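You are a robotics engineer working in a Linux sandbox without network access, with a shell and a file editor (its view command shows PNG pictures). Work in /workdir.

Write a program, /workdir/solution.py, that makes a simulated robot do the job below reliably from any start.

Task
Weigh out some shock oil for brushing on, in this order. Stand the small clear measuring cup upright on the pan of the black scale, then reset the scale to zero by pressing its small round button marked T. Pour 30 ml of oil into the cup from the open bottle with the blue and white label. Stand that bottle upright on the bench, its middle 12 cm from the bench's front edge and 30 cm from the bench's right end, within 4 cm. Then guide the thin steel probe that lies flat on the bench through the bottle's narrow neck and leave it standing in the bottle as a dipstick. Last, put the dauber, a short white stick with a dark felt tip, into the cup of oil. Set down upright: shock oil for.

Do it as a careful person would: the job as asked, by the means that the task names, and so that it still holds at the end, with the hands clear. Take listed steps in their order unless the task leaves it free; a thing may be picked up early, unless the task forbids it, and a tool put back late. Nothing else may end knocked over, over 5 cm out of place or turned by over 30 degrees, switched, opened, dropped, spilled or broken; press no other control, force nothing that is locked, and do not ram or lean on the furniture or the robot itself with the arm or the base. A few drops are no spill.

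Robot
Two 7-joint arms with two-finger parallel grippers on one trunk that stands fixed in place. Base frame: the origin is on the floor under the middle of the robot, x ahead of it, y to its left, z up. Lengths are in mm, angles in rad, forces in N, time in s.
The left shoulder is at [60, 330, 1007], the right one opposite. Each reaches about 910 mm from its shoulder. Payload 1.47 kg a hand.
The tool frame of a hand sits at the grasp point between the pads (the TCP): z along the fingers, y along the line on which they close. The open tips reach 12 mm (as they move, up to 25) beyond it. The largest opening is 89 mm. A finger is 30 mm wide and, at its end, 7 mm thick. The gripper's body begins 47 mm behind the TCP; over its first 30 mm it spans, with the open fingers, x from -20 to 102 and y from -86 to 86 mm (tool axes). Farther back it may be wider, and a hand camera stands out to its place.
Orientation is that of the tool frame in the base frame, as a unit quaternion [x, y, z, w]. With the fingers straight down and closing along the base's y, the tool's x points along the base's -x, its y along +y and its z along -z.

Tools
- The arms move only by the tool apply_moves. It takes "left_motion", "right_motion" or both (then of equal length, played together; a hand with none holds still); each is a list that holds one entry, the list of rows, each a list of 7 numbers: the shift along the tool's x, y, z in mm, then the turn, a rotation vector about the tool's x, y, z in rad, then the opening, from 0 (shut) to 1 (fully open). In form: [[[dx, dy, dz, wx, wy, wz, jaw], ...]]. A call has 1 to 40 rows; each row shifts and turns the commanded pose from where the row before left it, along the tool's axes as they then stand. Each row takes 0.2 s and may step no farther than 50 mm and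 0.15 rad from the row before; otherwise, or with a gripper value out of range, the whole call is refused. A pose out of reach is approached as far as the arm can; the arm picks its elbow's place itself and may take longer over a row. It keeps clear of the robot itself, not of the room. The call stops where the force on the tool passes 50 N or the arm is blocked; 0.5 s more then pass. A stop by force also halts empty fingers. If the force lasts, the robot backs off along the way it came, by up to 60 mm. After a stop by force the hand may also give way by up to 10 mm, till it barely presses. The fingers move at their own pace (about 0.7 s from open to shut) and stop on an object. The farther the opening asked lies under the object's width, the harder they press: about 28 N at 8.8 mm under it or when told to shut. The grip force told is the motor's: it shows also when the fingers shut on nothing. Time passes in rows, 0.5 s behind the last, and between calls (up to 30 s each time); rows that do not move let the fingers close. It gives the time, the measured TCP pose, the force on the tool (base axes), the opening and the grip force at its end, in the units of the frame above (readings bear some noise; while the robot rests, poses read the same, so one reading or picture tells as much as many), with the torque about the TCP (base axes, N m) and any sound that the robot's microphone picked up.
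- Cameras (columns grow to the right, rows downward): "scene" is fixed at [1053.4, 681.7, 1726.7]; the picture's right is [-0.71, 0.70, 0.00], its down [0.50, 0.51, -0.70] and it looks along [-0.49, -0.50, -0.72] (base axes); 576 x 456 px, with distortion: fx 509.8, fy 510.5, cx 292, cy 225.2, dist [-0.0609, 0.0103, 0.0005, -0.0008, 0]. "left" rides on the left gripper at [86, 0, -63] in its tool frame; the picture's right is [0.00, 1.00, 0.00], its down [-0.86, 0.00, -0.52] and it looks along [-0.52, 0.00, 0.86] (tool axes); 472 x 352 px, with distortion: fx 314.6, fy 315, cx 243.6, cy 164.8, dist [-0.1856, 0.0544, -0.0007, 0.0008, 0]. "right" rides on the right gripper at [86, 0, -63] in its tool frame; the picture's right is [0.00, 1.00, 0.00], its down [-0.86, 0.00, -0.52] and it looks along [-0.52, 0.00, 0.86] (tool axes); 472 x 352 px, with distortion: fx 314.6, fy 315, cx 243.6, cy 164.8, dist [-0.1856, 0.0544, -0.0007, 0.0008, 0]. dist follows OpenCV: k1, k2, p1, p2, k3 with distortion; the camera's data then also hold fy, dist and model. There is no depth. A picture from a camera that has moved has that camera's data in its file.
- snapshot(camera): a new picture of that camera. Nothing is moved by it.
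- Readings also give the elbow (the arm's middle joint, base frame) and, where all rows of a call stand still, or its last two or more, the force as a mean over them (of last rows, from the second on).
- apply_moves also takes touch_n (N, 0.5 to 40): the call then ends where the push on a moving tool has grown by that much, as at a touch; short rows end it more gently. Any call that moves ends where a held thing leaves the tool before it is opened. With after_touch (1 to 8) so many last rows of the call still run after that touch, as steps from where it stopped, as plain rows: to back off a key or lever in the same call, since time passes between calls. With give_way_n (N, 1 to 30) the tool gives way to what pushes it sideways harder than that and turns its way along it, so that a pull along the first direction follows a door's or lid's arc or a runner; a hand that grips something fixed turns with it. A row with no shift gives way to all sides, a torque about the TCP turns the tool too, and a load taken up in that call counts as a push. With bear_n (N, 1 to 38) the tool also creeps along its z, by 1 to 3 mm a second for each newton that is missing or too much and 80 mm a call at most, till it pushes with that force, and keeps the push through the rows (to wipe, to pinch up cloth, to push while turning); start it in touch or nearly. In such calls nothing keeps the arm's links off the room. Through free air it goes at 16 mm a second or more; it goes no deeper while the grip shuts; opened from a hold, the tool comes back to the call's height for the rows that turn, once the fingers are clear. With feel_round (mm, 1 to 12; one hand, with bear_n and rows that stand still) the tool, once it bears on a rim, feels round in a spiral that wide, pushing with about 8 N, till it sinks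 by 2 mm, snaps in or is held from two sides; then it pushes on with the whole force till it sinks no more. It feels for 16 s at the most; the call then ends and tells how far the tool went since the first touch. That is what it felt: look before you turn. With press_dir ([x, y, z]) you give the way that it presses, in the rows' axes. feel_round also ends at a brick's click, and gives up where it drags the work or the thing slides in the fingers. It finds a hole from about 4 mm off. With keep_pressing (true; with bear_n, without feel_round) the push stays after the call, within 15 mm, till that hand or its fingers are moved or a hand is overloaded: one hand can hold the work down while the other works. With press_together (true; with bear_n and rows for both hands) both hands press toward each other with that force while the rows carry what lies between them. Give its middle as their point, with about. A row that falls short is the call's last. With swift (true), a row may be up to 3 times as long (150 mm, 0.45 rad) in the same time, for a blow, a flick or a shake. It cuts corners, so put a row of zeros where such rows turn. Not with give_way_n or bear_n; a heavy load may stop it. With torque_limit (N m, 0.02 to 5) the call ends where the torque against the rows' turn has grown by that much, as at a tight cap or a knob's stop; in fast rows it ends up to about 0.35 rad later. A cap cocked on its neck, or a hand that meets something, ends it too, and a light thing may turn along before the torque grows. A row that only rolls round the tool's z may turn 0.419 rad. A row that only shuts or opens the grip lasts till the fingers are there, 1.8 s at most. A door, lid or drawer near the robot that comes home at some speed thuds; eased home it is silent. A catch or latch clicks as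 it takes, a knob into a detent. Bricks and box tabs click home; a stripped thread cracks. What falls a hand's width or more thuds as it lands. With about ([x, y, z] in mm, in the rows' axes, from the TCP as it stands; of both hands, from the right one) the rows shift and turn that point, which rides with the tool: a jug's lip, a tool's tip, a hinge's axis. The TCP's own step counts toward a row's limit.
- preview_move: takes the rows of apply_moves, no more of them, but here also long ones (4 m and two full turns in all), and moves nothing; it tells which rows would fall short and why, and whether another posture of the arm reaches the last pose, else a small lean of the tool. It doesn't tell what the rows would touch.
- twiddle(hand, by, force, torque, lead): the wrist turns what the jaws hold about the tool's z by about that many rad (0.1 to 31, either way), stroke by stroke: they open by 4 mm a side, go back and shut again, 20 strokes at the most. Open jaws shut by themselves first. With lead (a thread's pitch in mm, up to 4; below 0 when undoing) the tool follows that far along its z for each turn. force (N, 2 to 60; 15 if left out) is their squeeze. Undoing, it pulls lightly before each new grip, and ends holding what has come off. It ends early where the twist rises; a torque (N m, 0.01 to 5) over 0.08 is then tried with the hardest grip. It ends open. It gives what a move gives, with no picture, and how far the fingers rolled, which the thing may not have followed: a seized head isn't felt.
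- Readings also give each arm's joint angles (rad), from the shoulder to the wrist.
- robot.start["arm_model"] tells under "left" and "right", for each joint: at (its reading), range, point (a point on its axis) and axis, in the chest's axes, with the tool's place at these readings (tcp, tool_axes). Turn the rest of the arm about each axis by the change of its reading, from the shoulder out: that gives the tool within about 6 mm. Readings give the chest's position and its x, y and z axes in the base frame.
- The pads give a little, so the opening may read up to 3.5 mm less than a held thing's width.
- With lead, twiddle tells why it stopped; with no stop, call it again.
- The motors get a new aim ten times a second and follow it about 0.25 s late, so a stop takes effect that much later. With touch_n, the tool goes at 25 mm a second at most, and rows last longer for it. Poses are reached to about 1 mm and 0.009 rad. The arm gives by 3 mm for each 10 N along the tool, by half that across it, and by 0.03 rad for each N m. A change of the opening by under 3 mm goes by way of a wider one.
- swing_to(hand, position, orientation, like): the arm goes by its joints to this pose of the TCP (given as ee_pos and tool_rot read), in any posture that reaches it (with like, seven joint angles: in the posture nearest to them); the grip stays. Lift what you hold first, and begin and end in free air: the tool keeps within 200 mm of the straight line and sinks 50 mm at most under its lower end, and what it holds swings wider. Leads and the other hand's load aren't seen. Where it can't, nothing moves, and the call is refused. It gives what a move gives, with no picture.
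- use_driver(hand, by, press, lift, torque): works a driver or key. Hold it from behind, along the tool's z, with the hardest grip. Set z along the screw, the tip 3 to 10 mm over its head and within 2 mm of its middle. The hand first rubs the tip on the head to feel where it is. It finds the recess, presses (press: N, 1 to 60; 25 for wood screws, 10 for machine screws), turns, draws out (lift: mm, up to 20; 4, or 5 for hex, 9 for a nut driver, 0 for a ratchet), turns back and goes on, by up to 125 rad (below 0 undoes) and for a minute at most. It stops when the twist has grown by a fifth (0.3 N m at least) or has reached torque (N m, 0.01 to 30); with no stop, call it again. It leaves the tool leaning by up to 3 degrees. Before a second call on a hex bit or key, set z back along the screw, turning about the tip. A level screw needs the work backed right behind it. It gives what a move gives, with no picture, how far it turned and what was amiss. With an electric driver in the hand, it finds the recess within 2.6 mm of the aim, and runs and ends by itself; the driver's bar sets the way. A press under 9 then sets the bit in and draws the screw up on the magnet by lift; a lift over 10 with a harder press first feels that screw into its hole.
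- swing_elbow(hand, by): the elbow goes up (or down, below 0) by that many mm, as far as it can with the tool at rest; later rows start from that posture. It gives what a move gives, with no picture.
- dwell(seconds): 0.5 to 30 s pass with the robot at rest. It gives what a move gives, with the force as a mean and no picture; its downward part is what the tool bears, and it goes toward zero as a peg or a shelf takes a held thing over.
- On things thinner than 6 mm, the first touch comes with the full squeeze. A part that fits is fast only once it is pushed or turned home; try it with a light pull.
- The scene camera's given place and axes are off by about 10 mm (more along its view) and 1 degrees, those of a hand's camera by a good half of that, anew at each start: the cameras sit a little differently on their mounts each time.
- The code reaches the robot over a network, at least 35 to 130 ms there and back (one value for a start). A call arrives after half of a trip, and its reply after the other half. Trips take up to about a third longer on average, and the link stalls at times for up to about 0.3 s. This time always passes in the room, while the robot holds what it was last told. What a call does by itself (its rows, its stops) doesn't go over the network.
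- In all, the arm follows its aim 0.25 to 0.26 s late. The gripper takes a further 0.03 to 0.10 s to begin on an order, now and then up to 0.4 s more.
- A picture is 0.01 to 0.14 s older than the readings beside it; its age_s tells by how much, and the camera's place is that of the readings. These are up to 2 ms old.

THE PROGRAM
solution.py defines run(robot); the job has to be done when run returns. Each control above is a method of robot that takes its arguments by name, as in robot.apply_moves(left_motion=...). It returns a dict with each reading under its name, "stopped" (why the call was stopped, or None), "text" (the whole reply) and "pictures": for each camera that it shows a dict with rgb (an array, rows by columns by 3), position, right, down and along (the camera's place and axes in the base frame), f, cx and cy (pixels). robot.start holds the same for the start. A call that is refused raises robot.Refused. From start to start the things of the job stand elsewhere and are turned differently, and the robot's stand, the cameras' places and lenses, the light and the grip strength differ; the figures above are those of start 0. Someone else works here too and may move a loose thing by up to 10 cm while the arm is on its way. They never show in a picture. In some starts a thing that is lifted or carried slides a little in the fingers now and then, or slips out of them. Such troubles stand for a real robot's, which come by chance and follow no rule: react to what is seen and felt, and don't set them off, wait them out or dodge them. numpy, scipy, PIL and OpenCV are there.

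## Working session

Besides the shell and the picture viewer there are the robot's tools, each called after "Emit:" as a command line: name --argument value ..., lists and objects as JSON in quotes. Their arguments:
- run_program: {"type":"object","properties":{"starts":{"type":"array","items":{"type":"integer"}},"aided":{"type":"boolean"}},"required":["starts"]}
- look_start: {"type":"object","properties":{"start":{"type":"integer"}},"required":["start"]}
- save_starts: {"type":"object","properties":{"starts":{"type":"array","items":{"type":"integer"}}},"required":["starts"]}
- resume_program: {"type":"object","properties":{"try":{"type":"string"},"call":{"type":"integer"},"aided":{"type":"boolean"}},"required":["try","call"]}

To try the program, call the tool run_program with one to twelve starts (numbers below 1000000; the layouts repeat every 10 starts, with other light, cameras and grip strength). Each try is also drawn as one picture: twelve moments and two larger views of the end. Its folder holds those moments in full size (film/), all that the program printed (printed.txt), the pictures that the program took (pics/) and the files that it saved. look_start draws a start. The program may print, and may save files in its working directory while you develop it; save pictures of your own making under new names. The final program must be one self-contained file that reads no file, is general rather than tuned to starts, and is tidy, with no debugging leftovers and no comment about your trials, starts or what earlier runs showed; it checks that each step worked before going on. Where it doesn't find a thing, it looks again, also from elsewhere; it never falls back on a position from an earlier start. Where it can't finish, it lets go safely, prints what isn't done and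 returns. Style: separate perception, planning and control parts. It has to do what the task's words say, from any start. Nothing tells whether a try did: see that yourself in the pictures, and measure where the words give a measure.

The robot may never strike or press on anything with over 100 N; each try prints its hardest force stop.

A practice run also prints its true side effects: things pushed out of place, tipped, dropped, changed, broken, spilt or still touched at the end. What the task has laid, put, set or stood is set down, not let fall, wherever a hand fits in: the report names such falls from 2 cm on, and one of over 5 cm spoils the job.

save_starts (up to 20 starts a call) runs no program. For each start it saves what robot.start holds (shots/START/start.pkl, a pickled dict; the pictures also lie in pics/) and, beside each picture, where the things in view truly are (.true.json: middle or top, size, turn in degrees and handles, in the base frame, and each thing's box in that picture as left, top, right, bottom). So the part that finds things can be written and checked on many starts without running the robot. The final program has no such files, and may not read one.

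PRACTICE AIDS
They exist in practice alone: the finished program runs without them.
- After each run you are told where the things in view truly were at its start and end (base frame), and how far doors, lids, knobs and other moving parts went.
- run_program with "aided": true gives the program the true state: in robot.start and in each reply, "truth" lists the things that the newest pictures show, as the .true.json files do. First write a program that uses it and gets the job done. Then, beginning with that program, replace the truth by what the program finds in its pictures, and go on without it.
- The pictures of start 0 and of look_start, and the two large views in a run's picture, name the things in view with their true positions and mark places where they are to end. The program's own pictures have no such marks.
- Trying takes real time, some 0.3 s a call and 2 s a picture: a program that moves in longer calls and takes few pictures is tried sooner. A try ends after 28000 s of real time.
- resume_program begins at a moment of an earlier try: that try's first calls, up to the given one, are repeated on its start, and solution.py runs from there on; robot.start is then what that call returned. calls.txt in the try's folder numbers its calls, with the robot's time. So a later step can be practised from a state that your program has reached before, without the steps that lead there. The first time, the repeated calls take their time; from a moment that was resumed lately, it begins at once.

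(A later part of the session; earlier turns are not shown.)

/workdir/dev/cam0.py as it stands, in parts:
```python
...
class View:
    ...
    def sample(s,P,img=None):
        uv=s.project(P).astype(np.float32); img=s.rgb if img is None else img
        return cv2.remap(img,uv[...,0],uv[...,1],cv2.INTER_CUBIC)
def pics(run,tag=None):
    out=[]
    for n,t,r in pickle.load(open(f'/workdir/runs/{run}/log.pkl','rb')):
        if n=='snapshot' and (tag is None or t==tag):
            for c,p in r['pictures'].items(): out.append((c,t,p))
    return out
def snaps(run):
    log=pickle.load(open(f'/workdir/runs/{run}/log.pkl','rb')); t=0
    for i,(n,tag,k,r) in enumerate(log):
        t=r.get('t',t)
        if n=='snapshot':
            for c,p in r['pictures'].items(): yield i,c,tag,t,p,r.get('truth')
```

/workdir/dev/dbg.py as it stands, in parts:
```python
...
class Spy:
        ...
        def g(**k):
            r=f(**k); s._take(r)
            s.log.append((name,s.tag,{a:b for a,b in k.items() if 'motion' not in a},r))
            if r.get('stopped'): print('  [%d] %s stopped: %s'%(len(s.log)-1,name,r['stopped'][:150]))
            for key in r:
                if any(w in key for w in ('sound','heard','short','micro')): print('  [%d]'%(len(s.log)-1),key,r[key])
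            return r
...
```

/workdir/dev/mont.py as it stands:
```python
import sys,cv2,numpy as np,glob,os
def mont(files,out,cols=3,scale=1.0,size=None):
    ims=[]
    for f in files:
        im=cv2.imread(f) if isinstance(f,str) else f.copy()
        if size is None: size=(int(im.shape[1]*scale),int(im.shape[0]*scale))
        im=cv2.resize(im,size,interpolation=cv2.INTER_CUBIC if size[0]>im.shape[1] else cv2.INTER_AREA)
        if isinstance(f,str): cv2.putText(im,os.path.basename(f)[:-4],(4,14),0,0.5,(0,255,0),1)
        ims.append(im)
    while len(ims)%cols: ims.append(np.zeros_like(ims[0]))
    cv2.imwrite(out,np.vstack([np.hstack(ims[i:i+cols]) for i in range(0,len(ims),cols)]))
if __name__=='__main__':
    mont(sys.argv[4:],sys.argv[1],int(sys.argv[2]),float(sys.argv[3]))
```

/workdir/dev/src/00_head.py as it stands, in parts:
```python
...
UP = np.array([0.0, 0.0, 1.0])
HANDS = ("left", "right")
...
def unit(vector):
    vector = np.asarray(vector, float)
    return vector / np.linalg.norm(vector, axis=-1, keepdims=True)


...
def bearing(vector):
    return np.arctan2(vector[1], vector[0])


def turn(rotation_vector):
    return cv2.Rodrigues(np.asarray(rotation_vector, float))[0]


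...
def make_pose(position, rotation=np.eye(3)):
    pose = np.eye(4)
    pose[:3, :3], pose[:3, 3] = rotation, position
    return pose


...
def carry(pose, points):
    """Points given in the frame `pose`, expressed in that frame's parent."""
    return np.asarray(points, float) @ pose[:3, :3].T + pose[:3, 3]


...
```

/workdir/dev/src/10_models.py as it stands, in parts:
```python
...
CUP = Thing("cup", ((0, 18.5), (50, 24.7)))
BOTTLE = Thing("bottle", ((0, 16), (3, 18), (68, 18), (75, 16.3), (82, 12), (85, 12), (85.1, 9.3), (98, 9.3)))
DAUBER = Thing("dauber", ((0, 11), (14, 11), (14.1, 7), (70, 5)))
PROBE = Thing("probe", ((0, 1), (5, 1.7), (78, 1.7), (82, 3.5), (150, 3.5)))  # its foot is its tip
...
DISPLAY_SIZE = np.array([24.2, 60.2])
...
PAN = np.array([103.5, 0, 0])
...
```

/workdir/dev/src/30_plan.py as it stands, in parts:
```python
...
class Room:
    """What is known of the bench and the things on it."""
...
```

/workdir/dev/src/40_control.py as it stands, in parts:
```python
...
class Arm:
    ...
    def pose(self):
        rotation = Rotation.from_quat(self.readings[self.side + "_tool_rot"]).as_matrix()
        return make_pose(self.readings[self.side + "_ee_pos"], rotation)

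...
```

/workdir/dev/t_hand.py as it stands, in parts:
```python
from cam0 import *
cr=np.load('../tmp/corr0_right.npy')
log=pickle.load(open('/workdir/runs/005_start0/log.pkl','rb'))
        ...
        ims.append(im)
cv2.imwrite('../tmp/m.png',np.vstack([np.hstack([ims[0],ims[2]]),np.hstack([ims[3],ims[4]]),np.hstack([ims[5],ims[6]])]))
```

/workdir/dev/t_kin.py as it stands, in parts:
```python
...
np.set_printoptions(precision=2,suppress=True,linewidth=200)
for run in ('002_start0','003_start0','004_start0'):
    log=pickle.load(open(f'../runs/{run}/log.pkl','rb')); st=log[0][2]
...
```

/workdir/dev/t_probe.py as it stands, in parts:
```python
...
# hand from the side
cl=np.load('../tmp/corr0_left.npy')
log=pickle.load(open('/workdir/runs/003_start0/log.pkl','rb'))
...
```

View /workdir/tmp/m.png

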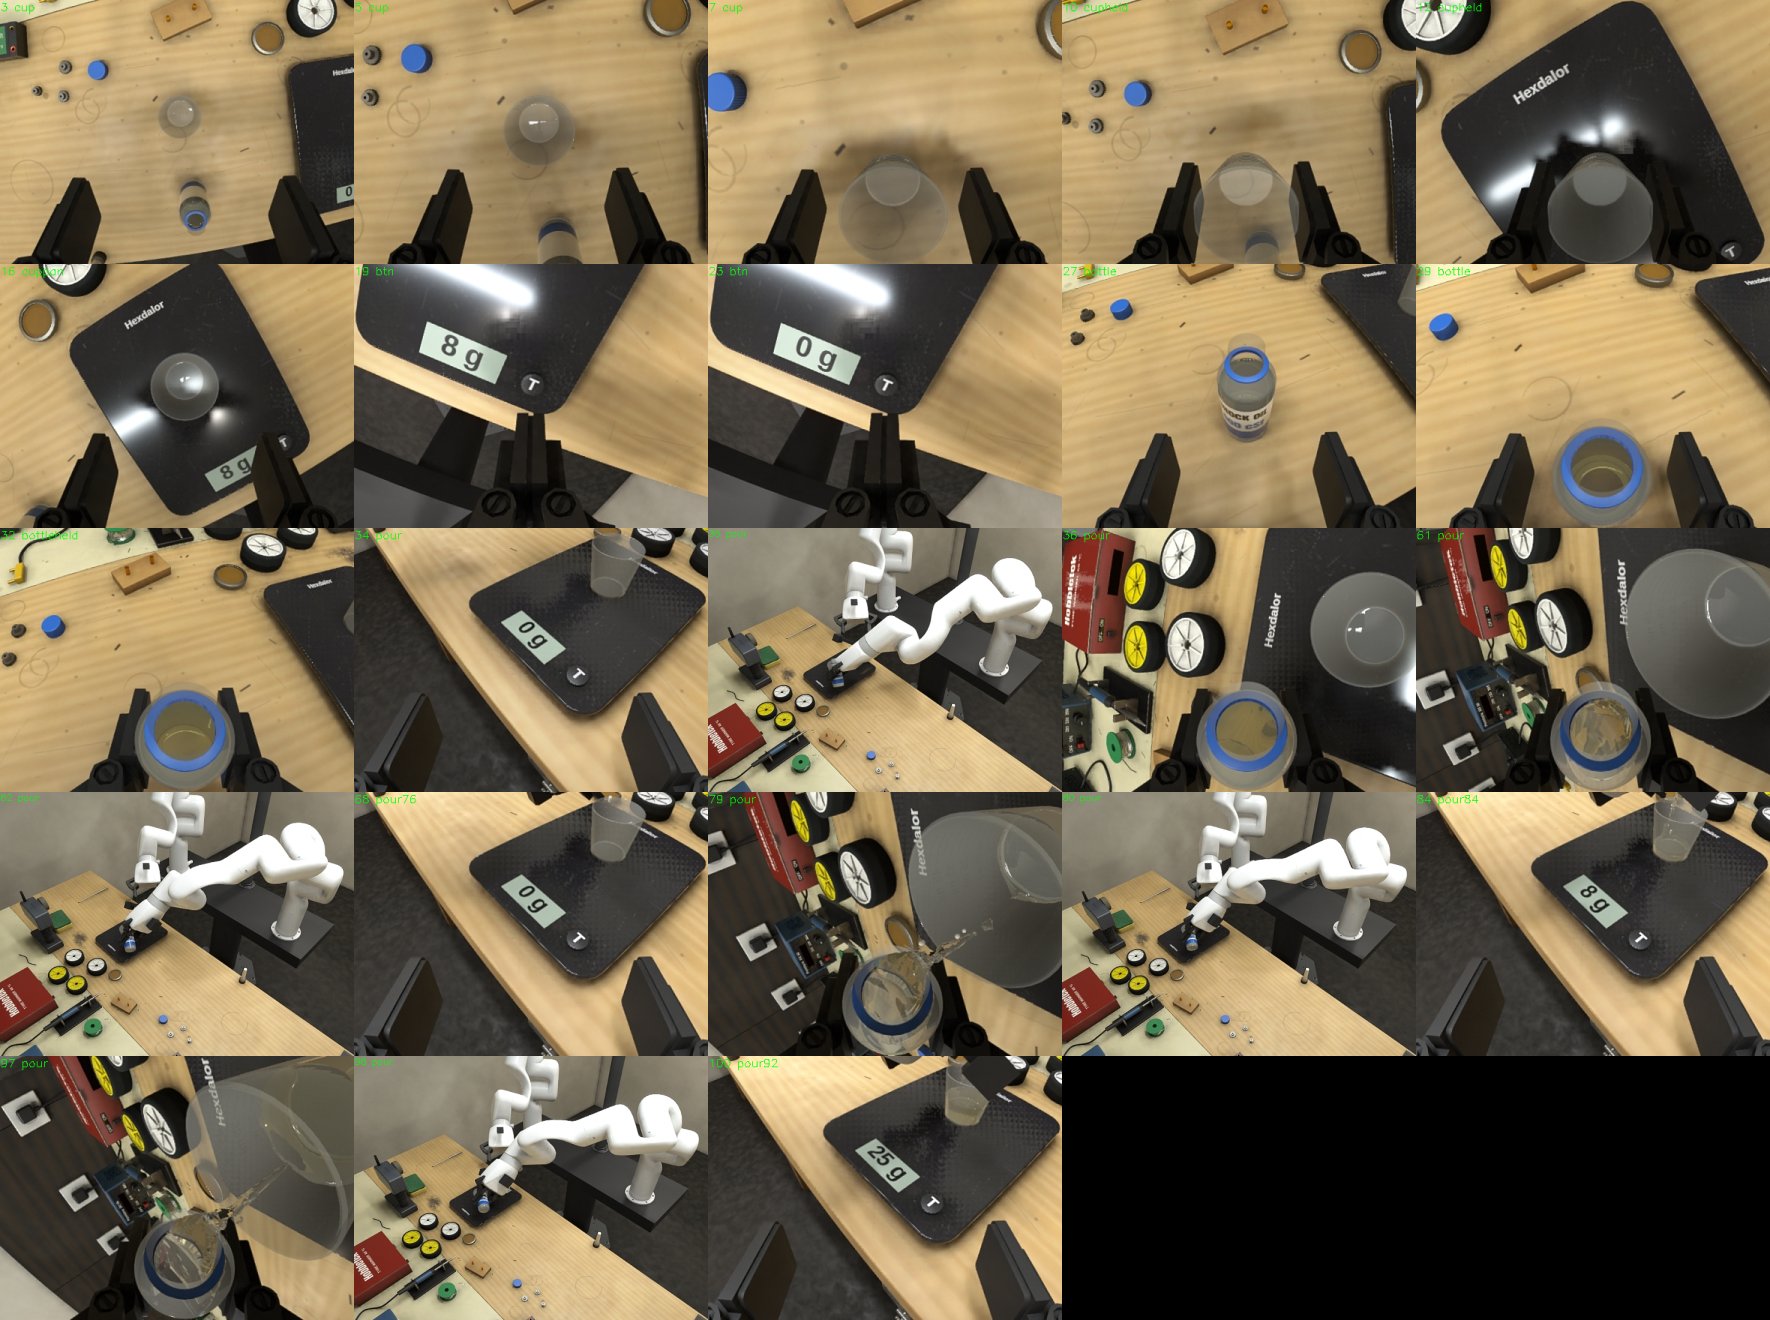

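View /workdir/tmp/m2.png

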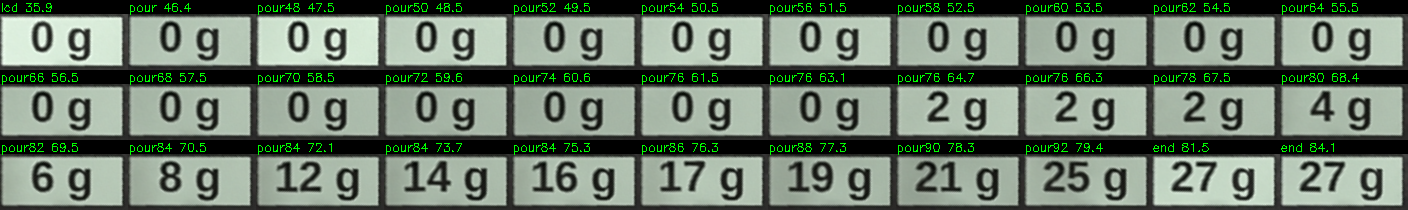

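Emit:
run_program --starts '[0]' --aided true

```text
start 0: the program ran to its end; ended at 145 s after 188 calls; force stops 0; side effects: shock oil is still touched; picture: runs/007_start0/film.png
truly, at the start (base frame, mm): measuring cup middle [692.0, 233.0, 885.0], turned 98.0 degrees; kitchen scale pan top [638.0, 0.0, 878.0], turned -90.0 degrees; kitchen scale tare button middle [534.0, -55.0, 879.0], slid to -0.0 (shut 0.0, open 2.0); shock oil bottle middle [581.0, 236.0, 909.0], turned -122.0 degrees; bench front top [605.0, 100.0, 860.0], turned -90.0 degrees; steel probe middle [575.0, -320.0, 863.0], turned -90.0 degrees; shock oil top [581.0, 236.0, 864.0], turned -122.0 degrees; felt dauber middle [492.0, 402.0, 895.0], turned -155.0 degrees; kitchen scale middle [620.0, 0.0, 869.0], turned -90.0 degrees
truly, at the end (base frame, mm): measuring cup middle [640.0, 2.0, 903.0], turned 73.0 degrees; kitchen scale pan top [639.0, 2.0, 878.0], turned -91.0 degrees; kitchen scale tare button middle [535.0, -52.0, 879.0], slid to -0.0 (shut 0.0, open 2.0); shock oil bottle middle [629.0, 156.0, 1010.0], turned -176.0 degrees; bench front top [605.0, 100.0, 860.0], turned -90.0 degrees; steel probe middle [575.0, -320.0, 863.0], turned -90.0 degrees; shock oil top [638.0, 178.0, 972.0], turned -176.0 degrees; felt dauber middle [492.0, 402.0, 895.0], turned -155.0 degrees; kitchen scale middle [621.0, 2.0, 869.0], turned -91.0 degrees; tin of tyre dressing middle [770.0, 100.0, 864.0], turned -90.0 degrees; block of solder cups middle [818.0, 208.0, 872.0], turned -76.0 degrees; spare wheel middle [795.0, 35.0, 873.0], turned -90.0 degrees; sponge middle [770.0, -253.0, 876.0]; oil bottle cap middle [770.0, 330.0, 867.0], turned -90.0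 degrees; spare wheel middle [826.0, -53.0, 873.0], turned -50.0 degrees; steering wheel of the transmitter middle [811.0, -218.0, 1016.0], turned to -0.0 degrees (shut 0.0, open 35.0)
truly, parts that move: kitchen scale tare button slides from 0 (shut) to 2 (open) mm: -0 at the start, -0 to 1.5 on the way, -0 at the end; steering wheel of the transmitter turns from 0 (shut) to 35 (open) degrees: -0 at the start, -0 to -0 on the way, -0 at the end; throttle trigger slides from 0 (shut) to 12 (open) mm: -0 at the start, -0 to -0 on the way, -0 at the end
[692. 233. 860.]
[692. 233. 860.]
gap 48.2 9.1
gap 47.4 {'name': 'measuring cup', 'centre': [693.0, 233.0, 975.0], 'size': [50.0, 49.0, 50.0], 'yaw': 94.0, 'tilt': 1, 'foot_top_z': [950.0, 1001.0]}
{'name': 'measuring cup', 'centre': [638.0, -1.0, 905.0], 'size': [50.0, 49.0, 50.0], 'yaw': 74.0, 'tilt': 1, 'foot_top_z': [879.0, 931.0]} [637.2  -0.8 930.4]
  [13] apply_moves stopped: stopped in row 4 (left hand): the force on the tool changed by as much as was asked; the commanded pose now lies on the row's line, as far along as th
touch True [637.9   0.2 928.9] [0.6, 0.3, -0.6] t: 17.8
left_ee_pos: [637.9, 0.2, 928.9]
left_tool_rot: [0.943, -0.251, 0.209, 0.056]
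left_wrist_force: [0.6, 0.3, -0.6]
left_moment: [0.02, -0.02, 0.01]
left_finger_gap: 47.4
left_gripper_force: 8.1
left_joint angles: [0.394, 0.422, 0.14, 1.761, -0.106, 0.527, 0.07]
left_elbow: [212.5, 258.5, 1251.
{'name': 'measuring cup', 'centre': [639.0, 1.0, 903.0], 'size': [50.0, 49.0, 50.0], 'yaw': 74.0, 'tilt': 0, 'foot_top_z': [878.0, 928.0]}
  [21] apply_moves stopped: stopped in row 12 (right hand): the force on the tool changed by as much as was asked; the commanded pose now lies on the row's line, as far along as 
  [21] heard click
touch True [533.8 -53.6 904.1] [0.0, -0.2, 2.5] t: 30.3
left_ee_pos: [512.8, 255.7, 1036.2]
left_tool_rot: [0.84, -0.15, 0.513, 0.092]
left_wrist_force: [-0.1, -0.1, 0.1]
left_moment: [0.0, 0.02, 0.02]
left_finger_gap: 71.9
left_gripper_force: 0.0
left_joint angles: [0.883, -0.59, -0.653, 2.848, 0.368, -0.351, -0.672]
left_elbow: [3.9, 448.6, 127
{'name': 'kitchen scale tare button', 'centre': [534.0, -55.0, 879.0], 'handles': [[534.0, -55.0, 881.0]], 'moves': 'slides', 'axis': [0.0, 0.0, -1.0], 'now': -0.0, 'shut_open': [0.0, 2.0]}
[ 0.6 -0.2 -0.2  2.6  2.4  0.6 -2.7]
[581. 236. 860.]
gap 34.8 28.5
{'name': 'shock oil bottle', 'centre': [581.0, 235.0, 968.0], 'size': [36.0, 36.0, 98.0], 'yaw': -122.0, 'tilt': 0, 'foot_top_z': [919.0, 1017.0]}
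[ 2.9 -0.5 -2.4  2.  -0.4  0.1 -0.9]
[488.4 -59.7 892.7] [ 0.6  0.  -0.2  2.5  2.5  0.6 -2.8]
```

```bash
cd /workdir/dev; python3 - <<'EOF'
from cam0 import *
from mont import mont
cr=np.load('../tmp/corr0_right.npy')
L=[];B=[]
for i,c,tag,t,p,tr in snaps('007_start0'):
    if c=='right' and tag not in('btn','cup'):
        v=View(p,cr); Y,X=np.meshgrid(np.arange(34,-32,-.6),np.arange(548,520,-.6))
        im=v.sample(np.stack([X,Y,np.full_like(X,878)],-1))[...,::-1].copy(); im=cv2.copyMakeBorder(im,14,0,0,0,0); cv2.putText(im,f'{tag[4:]} {t}',(0,11),0,.4,(0,255,0),1); L.append(im)
    if c=='right' and tag=='cup':
        v=View(p,cr); s=10;cc=np.array([640,2,878.]); d=cc-v.p; print(d); d[2]=0; d/=np.linalg.norm(d); tt=np.array([d[1],-d[0],0])
        a=np.arange(-30,30,1/s); z=np.arange(68,-18,-1/s)
        im=v.sample(cc+a[None,:,None]*tt+z[:,None,None]*np.array([0,0,1.]))[...,::-1].copy()
        im=np.clip(im*1.6,0,255).astype(np.uint8)
        for zz in range(0,68,5):
            y=int((68-zz)*s); cv2.line(im,(0,y),(45,y),(0,0,255),1); cv2.putText(im,str(zz),(0,y-2),0,0.45,(0,0,255),1)
        B.append(im)
mont(L,'../tmp/m2.png',13); mont(B,'../tmp/m.png',2)
EOF
```

```text
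[  98.10169919  149.77778862 -120.84678325]
[  97.61055384  150.95590203 -121.03906776]
```

View /workdir/tmp/m.png

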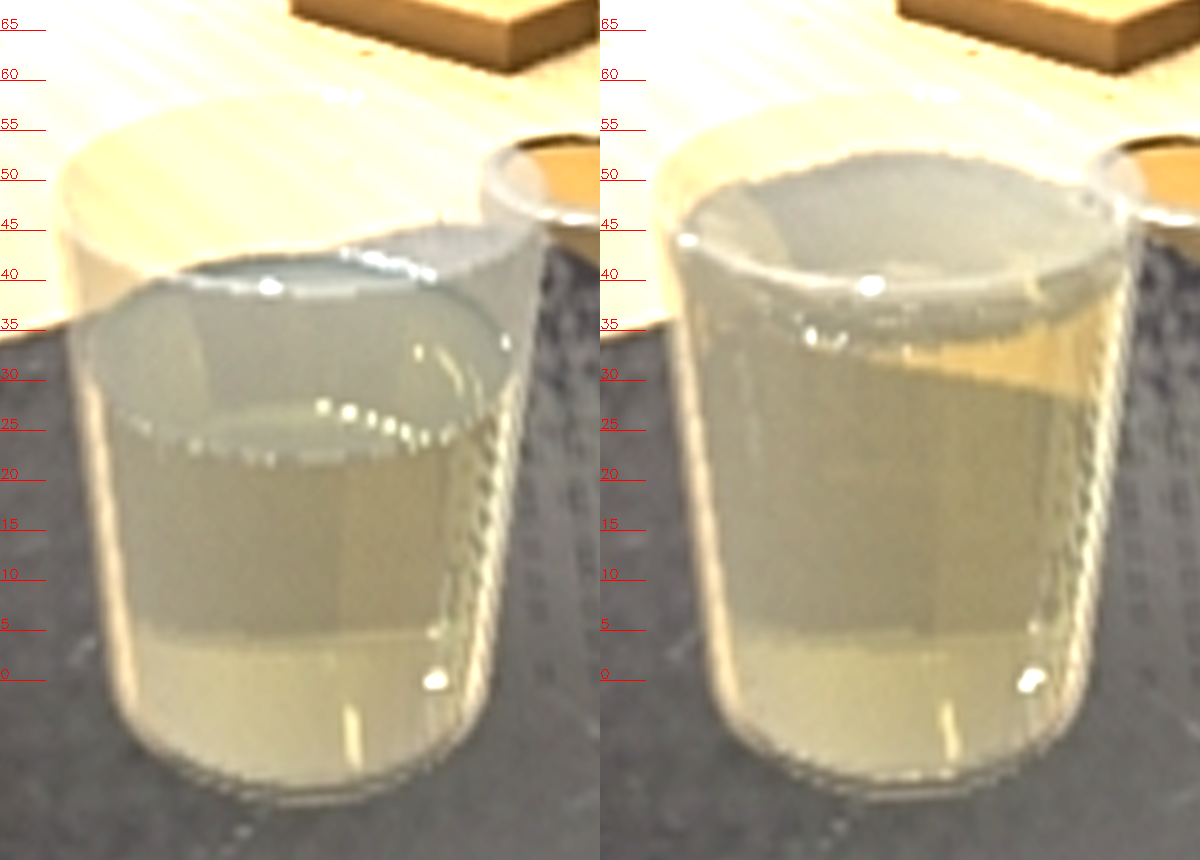

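View /workdir/tmp/m2.png

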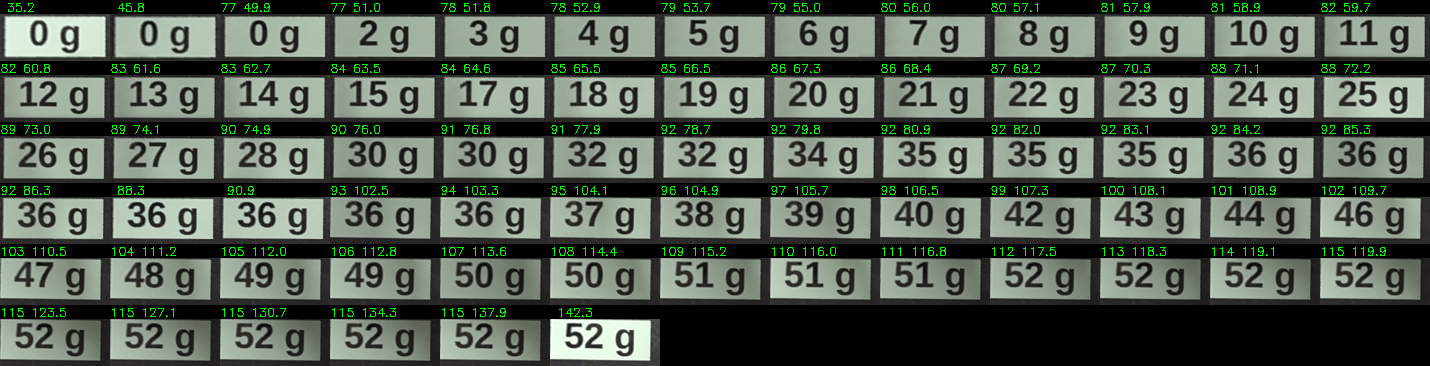

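```bash
cd /workdir/dev; python3 - <<'EOF'
from cam0 import *
from mont import mont
cl=np.load('../tmp/corr0_left.npy')
P=[p for c,t,p in pics('003_start0') if c=='left'][1:3]+[p for c,t,p in pics('004_start0','cup')]
B=[]
for p in P:
    v=View(p,cl); s=14
    z=np.arange(52,-1,-1/s); a=np.arange(0.9,-0.7,-1/s/22); A,Z=np.meshgrid(a,z); r=np.interp(Z,[0,50],[18.5,24.7])
    im=v.sample(np.stack([692+r*np.cos(A),233+r*np.sin(A),860+Z],-1)).mean(2)
    im=np.clip((im-ndimage.gaussian_filter(im,40))*5+150,0,255).astype(np.uint8); im=cv2.cvtColor(im,cv2.COLOR_GRAY2BGR)
    for zz in range(0,52,2):
        y=int((52-zz)*s); cv2.line(im,(20,y),(45,y),(0,0,255),1); cv2.putText(im,str(zz),(0,y+4),0,0.4,(0,0,255),1)
    B.append(im)
mont(B,'../tmp/m.png',3)
EOF
```

```text
(no output)
```

View /workdir/tmp/m.png

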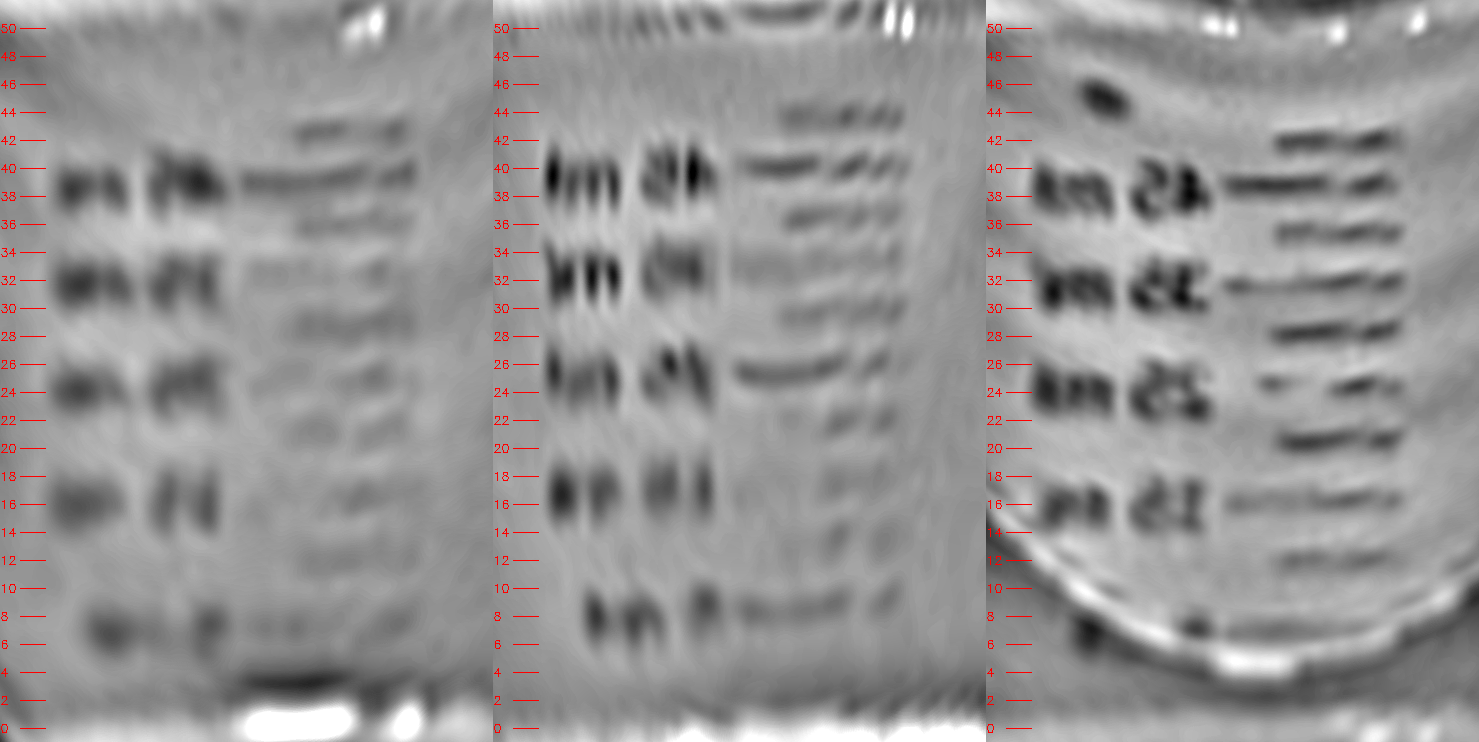

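```bash
cd /workdir/dev && cat > src/20_view.py <<'EOF'
# ======================================================================================
# Perception: cameras
# ======================================================================================

class View:
    """A picture with its camera. `mount` corrects the camera's given place and axes."""

    def __init__(self, picture, mount=np.zeros(6), robot_balls=None):
        self.rgb = picture["rgb"].astype(np.float32)
        left, _, right = np.linalg.svd(np.column_stack([picture[axis] for axis in ("right", "down", "along")]))
        self.given = make_pose(picture["position"], left @ right)
        self.focal = np.array([picture["f"], picture.get("fy", picture["f"])])
        self.centre = np.array([picture["cx"], picture["cy"]])
        self.distortion = np.array(picture.get("dist", np.zeros(5)), float)
        self.robot_balls = robot_balls
        self.remount(mount)

    def remount(self, mount):
        self.pose = self.given @ make_pose(mount[:3], turn(mount[3:]))
        self.eye = self.pose[:3, 3]

    def project(self, points):
        local = (np.asarray(points, float) - self.eye) @ self.pose[:3, :3]
        depth = np.maximum(local[..., 2], 1e-3)
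        x, y = np.clip(local[..., 0] / depth, -9, 9), np.clip(local[..., 1] / depth, -9, 9)
        k1, k2, p1, p2, k3 = self.distortion
        square = np.minimum(x * x + y * y, 1.5)
        gain = 1 + square * (k1 + square * (k2 + square * k3))
        bent = [x * gain + 2 * p1 * x * y + p2 * (square + 2 * x * x),
                y * gain + 2 * p2 * x * y + p1 * (square + 2 * y * y)]
        return np.stack(bent, -1) * self.focal + self.centre

    def rays(self, pixels):
        matrix = np.array([[self.focal[0], 0, self.centre[0]], [0, self.focal[1], self.centre[1]], [0, 0, 1]])
        flat = cv2.undistortPointsIter(np.asarray(pixels, float).reshape(-1, 1, 2), matrix, self.distortion,
                                       None, None, (cv2.TERM_CRITERIA_COUNT, 15, 0)).reshape(-1, 2)
        return unit(np.c_[flat, np.ones(len(flat))] @ self.pose[:3, :3].T)

    def on_level(self, pixels, height):
        rays = self.rays(pixels)
        return self.eye + rays * (height - self.eye[2]) / rays[:, 2:]

    def pixel_size(self, point):
        return np.linalg.norm(point - self.eye) / self.focal[0]

    def sample(self, image, points):
        """Values of `image` where a two-dimensional array of points shows; zero outside the picture."""
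        return look_up(image, self.project(points))

    @functools.cached_property
    def free(self):
        """1 where the picture shows the room, 0 at its border and where the robot is in the way."""
        mask = np.zeros(self.rgb.shape[:2], np.uint8)
        mask[2:-2, 2:-2] = 1
        if self.robot_balls is not None:
            depths = (self.robot_balls[:, :3] - self.eye) @ self.pose[:3, 2]
            ahead = depths > self.robot_balls[:, 3] + 30
            balls, depths = self.robot_balls[ahead], depths[ahead]
            for pixel, radius in zip(self.project(balls[:, :3]), (balls[:, 3] + 4.5) * self.focal[0] / depths):
                cv2.circle(mask, (int(pixel[0]), int(pixel[1])), int(radius) + 1, 0, -1)
        return mask.astype(np.float32)


def look_up(image, pixels):
    pixels = pixels.astype(np.float32)
    return cv2.remap(image, pixels[..., 0], pixels[..., 1], cv2.INTER_LINEAR)


def level_grid(frame, xs, ys):
    """Points on the plane z = 0 of `frame`: rows go with `xs` and columns with `ys`."""
    x, y = np.meshgrid(xs, ys, indexing="ij")
    return carry(frame, np.stack([x, y, np.zeros_like(x)], -1))


def yellowness(rgb):
    return np.log((rgb[..., 0] + 10) / (rgb[..., 2] + 10))


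EOF
cat > src/22_scale.py <<'EOF'
# ======================================================================================
# Perception: the scale
# ======================================================================================

DISPLAY_SIDES = np.array([[1.0, 0, 0], [-1, 0, 0], [0, 1, 0], [0, -1, 0]])  # outward normals


@dataclass
class Sighting:
    """The scale's display in one view: its rough frame and points on its border."""
    view: View
    frame: np.ndarray
    pixels: np.ndarray
    normals: np.ndarray  # of the side that each pixel lies on, in the scale's frame


def trace_display(view, frame):
    """Find the bright-to-dark border of the display near where `frame` puts it."""
    along = np.cross(UP, DISPLAY_SIDES)
    half = np.append(DISPLAY_SIZE / 2, 0)
    border = (DISPLAY_SIDES * half)[:, None] + np.linspace(-0.85, 0.85, 13)[:, None] * (along * half)[:, None]
    border, normals = border.reshape(-1, 3), np.repeat(DISPLAY_SIDES, 13, axis=0)
    pixels = view.project(carry(frame, border))
    tangents = unit(view.project(carry(frame, border + np.cross(UP, normals))) - pixels)
    across = tangents[:, ::-1] * [1, -1]
    across *= np.sign(np.sum(across * (view.project(carry(frame, border + normals)) - pixels), 1))[:, None]
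    offsets = np.linspace(-5, 5, 101)
    lines = pixels[:, None] + offsets[:, None] * across[:, None]
    profiles = look_up(view.rgb[..., 1], lines)
    fall = -ndimage.gaussian_filter1d(profiles, 7, axis=1, order=1)
    steepest = fall[:, 20:-20].argmax(axis=1) + 20
    rows = np.arange(len(lines))
    crisp = ((profiles[rows, steepest - 20] > 1.6 * profiles[rows, steepest + 20])
             & (np.abs(steepest - 50) < 29) & (look_up(view.free, lines).min(axis=1) > 0.99))
    return Sighting(view, frame, lines[rows, steepest][crisp], normals[crisp])


def find_display(view, heights):
    """Look for a bright, level rectangle of the display's shape, at a height within `heights`."""
    smooth = cv2.GaussianBlur(view.rgb, (0, 0), 0.8)
    green, others = smooth[..., 1], smooth[..., [0, 2]].max(axis=2)
    masks = [(green > level) & (green > tint * others) for level in (90, 125, 160) for tint in (0.93, 1.02)]
    best = None
    for mask in masks:
        for contour in cv2.findContours(mask.astype(np.uint8), cv2.RETR_LIST, cv2.CHAIN_APPROX_NONE)[0]:
            frame = display_frame(view, cv2.convexHull(contour), heights) if cv2.contourArea(contour) > 90 else None
            if frame is not None:
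                sighting = trace_display(view, frame)
                if len(sighting.pixels) >= 36 and (best is None or len(sighting.pixels) > len(best.pixels)):
                    best = sighting
    return best


def display_frame(view, hull, heights):
    """The scale's frame if the outline `hull` can be that of its display, else None."""
    if view.rays(hull)[:, 2].max() > -0.25:
        return None
    outline = view.on_level(hull, np.mean(heights))[:, :2].astype(np.float32)
    middle, sides, degrees = cv2.minAreaRect(outline)
    if cv2.contourArea(outline) < 0.88 * sides[0] * sides[1] or not 2.15 < max(sides) / min(sides) < 2.95:
        return None
    margin = 0.5 * view.pixel_size(np.append(middle, np.mean(heights)))
    place = view.eye + (np.append(middle, np.mean(heights)) - view.eye) * DISPLAY_SIZE[1] / (max(sides) + margin)
    if not heights[0] < place[2] < heights[1]:
        return None
    yaw = np.radians(degrees + (90 if sides[0] > sides[1] else 0))
    frames = [make_pose(place, turn(angle * UP)) for angle in (yaw, yaw + np.pi)]
    beside = [view.sample(view.rgb, level_grid(frame, np.arange(32, 50, 3), np.arange(-60, 61, 10)))
              for frame in frames]
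    tints = [np.mean(yellowness(patch)) for patch in beside]
    return frames[np.argmin(tints)] if min(tints) < 0.2 else None


def fit_scale(sightings, frame, mount=None):
    """Fit the scale's frame to the sightings of one camera.

    Without a `mount` that camera's mount is fitted as well; with one, the height of `frame` is kept.
    Returns the frame, the mount and the misfit in pixels.
    """
    def unpack(values):
        height = values[3] if mount is None else frame[2, 3]
        scale = make_pose([*values[:2], height], turn(values[2] / 100 * UP))
        return scale, values[5:] * [1, 1, 1, 0.01, 0.01, 0.01] if mount is None else mount

    def misfits(values):
        scale, trial = unpack(values)
        errors = [values[4:5] / 2, values[5:] / 30]
        for sighting in sightings:
            view = sighting.view
            view.remount(trial)
            local = carry(np.linalg.inv(scale), view.on_level(sighting.pixels, scale[2, 3]))
            beyond = np.sum(local * sighting.normals, 1) - np.abs(sighting.normals[:, :2]) @ DISPLAY_SIZE / 2
            errors.append(beyond / view.pixel_size(scale[:3, 3]) - values[4])
        return np.concatenate(errors)

    guess = [*frame[:2, 3], 100 * bearing(frame[:3, 0]), frame[2, 3], 0] + [0] * (6 if mount is None else 0)
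    result = least_squares(misfits, guess, loss="soft_l1", f_scale=0.3)
    return *unpack(result.x), np.percentile(np.abs(misfits(result.x)), 80)


EOF
cat > load.py <<'EOF'
import glob,pickle,json,time,os
for _f in sorted(glob.glob('/workdir/dev/src/*.py')): exec(compile(open(_f).read(),_f,'exec'))
from mont import mont
np.set_printoptions(precision=2,suppress=True,linewidth=200)
rad=np.radians
def start(s): return pickle.load(open(f'/workdir/shots/{s}/start.pkl','rb'))
def truth0(s):
    th={}
    for c in ('scene','left','right'):
        for t in json.load(open(f'/workdir/shots/{s}/pics/000_{c}.true.json'))['things']: th[t['name']]=t
    return th
def truth_room(s):
    th=truth0(s%10)
    r=Room(); b=th['bench front']['top']; r.bench=make_pose([b[0]-125,b[1]-600,860])
    r.scale=make_pose(np.array(th['kitchen scale pan']['top'])-PAN)
    for T,n in ((CUP,'measuring cup'),(BOTTLE,'shock oil bottle'),(DAUBER,'felt dauber')): r.things[T]=make_pose([*th[n]['centre'][:2],860])
    r.things[PROBE]=make_pose(np.array(th['steel probe']['centre'])+[75,0,-0.5],turn([0,-np.pi/2,0]))
    return r
EOF
cat > t_disp.py <<'EOF'
from load import *
for s in range(20):
    st=start(s); T=truth_room(s).scale[:3,3]; out=[]
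    for c,p in st['pictures'].items():
        t=time.time(); g=find_display(View(p),(700,1050))
        out.append(f'{c} -' if g is None else f'{c} {np.round(g.frame[:3,3]-T)} {np.degrees(bearing(g.frame[:3,0])):.0f} n{len(g.pixels)}')
    print(s,' | '.join(out),round(time.time()-t,2))
import cam0
for h in HANDS:
    S=[find_display(View(p),(830,930)) for c,t,p in cam0.pics('004_start0','cal') if c==h]
    print([s and len(s.pixels) for s in S]); S=[s for s in S if s]
    t=time.time(); f,m,e=fit_scale(S,S[0].frame); print(f[:3,3],m*[1,1,1,100,100,100],e,time.time()-t)
EOF
python3 t_disp.py
```

```text
0 scene [33. 32. 19.] 0 n51 | right [-20.  -8.  17.] 0 n52 | left [-14.  14.  12.] 1 n52 0.06
1 scene [43. 84. 88.] -1 n52 | right [-39. -10.  18.] -1 n52 | left [-46.  17.  44.] 2 n52 0.05
2 scene [  3. -47.  67.] 1 n51 | right [-20.  -4.  16.] -2 n52 | left [-33.   8.  31.] 1 n52 0.05
3 scene [ 27. 105.  85.] -1 n52 | right [-15.  -6.  16.] -0 n52 | left [-20.   1.  31.] -1 n52 0.06
4 scene [  2. -18.  25.] 1 n52 | right [-2.  0. -5.] -0 n52 | left [-28.  14.  28.] -0 n52 0.04
5 scene [51. 22. 87.] 0 n52 | right [-19.   2.  27.] -1 n52 | left [-17.   8.  20.] -1 n52 0.05
6 scene [ 19. -77.  90.] 1 n52 | right [-5. -3.  2.] -1 n51 | left [-21.   9.  17.] 2 n52 0.05
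7 scene [  5. -31.  30.] -0 n51 | right [-26. -10.  26.] -0 n52 | left - 0.04
8 scene - | right [-40.  -7.  40.] -2 n52 | left [-21.   1.  11.] -2 n52 0.05
9 scene [ 22. 122. 148.] -2 n51 | right [-21. -12.  23.] -1 n52 | left [-32.   8.  20.] -1 n52 0.05
10 scene [ 27. 115. 106.] -0 n52 | right [-16.  -8.   7.] -0 n50 | left [-5.  9. 15.] 1 n52 0.06
11 scene [45. 74. 63.] -1 n52 | right [-23.  -8.  18.] -0 n52 | left [-31.  25.  36.] 1 n52 0.05
12 scene [ -1. -42.  70.] 4 n52 | right [-8. -5.  7.] -0 n51 | left [-17.   1.  22.] 2 n51 0.05
13 scene [ 25. -68. 110.] 1 n52 | right [-14.  -2.  16.] -0 n52 | left [-9. 13. 22.] 1 n52 0.06
14 scene [  5. 113. 108.] 3 n52 | right [-2.  7. -2.] -0 n52 | left [-10.   0.  10.] 3 n50 0.05
15 scene [ 63. -56.  45.] -2 n52 | right [-34.  -7.  31.] 2 n52 | left [-10.   8.   5.] 2 n51 0.06
16 scene [47. 75. 86.] 0 n52 | right [-25.  -8.  33.] -1 n52 | left - 0.02
17 scene [ 12. -73.  95.] 1 n52 | right [-24. -10.  25.] -1 n52 | left [ 2. -3.  5.] 3 n48 0.03
18 scene [24.  8. 31.] -1 n51 | right [-18.  -8.  25.] -1 n52 | left [-27.   2.  30.] 2 n52 0.04
19 scene [ 14. -15.  82.] -1 n52 | right [-20.  -9.  25.] -1 n52 | left [-26.  11.  32.] -1 n52 0.04
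[52, 52, 52, 52, 52, 52]
[534.28  -0.22 878.49] [-0.05 -3.59 -4.94 -1.85 -0.31  1.21] 0.26520685101718044 0.2887609004974365
[52, 52, 52, 52, None, 52]
[534.57   1.12 877.7 ] [ 3.26  4.12  3.88 -0.75 -0.1   0.56] 0.1994313341214526 0.3296475410461426
```

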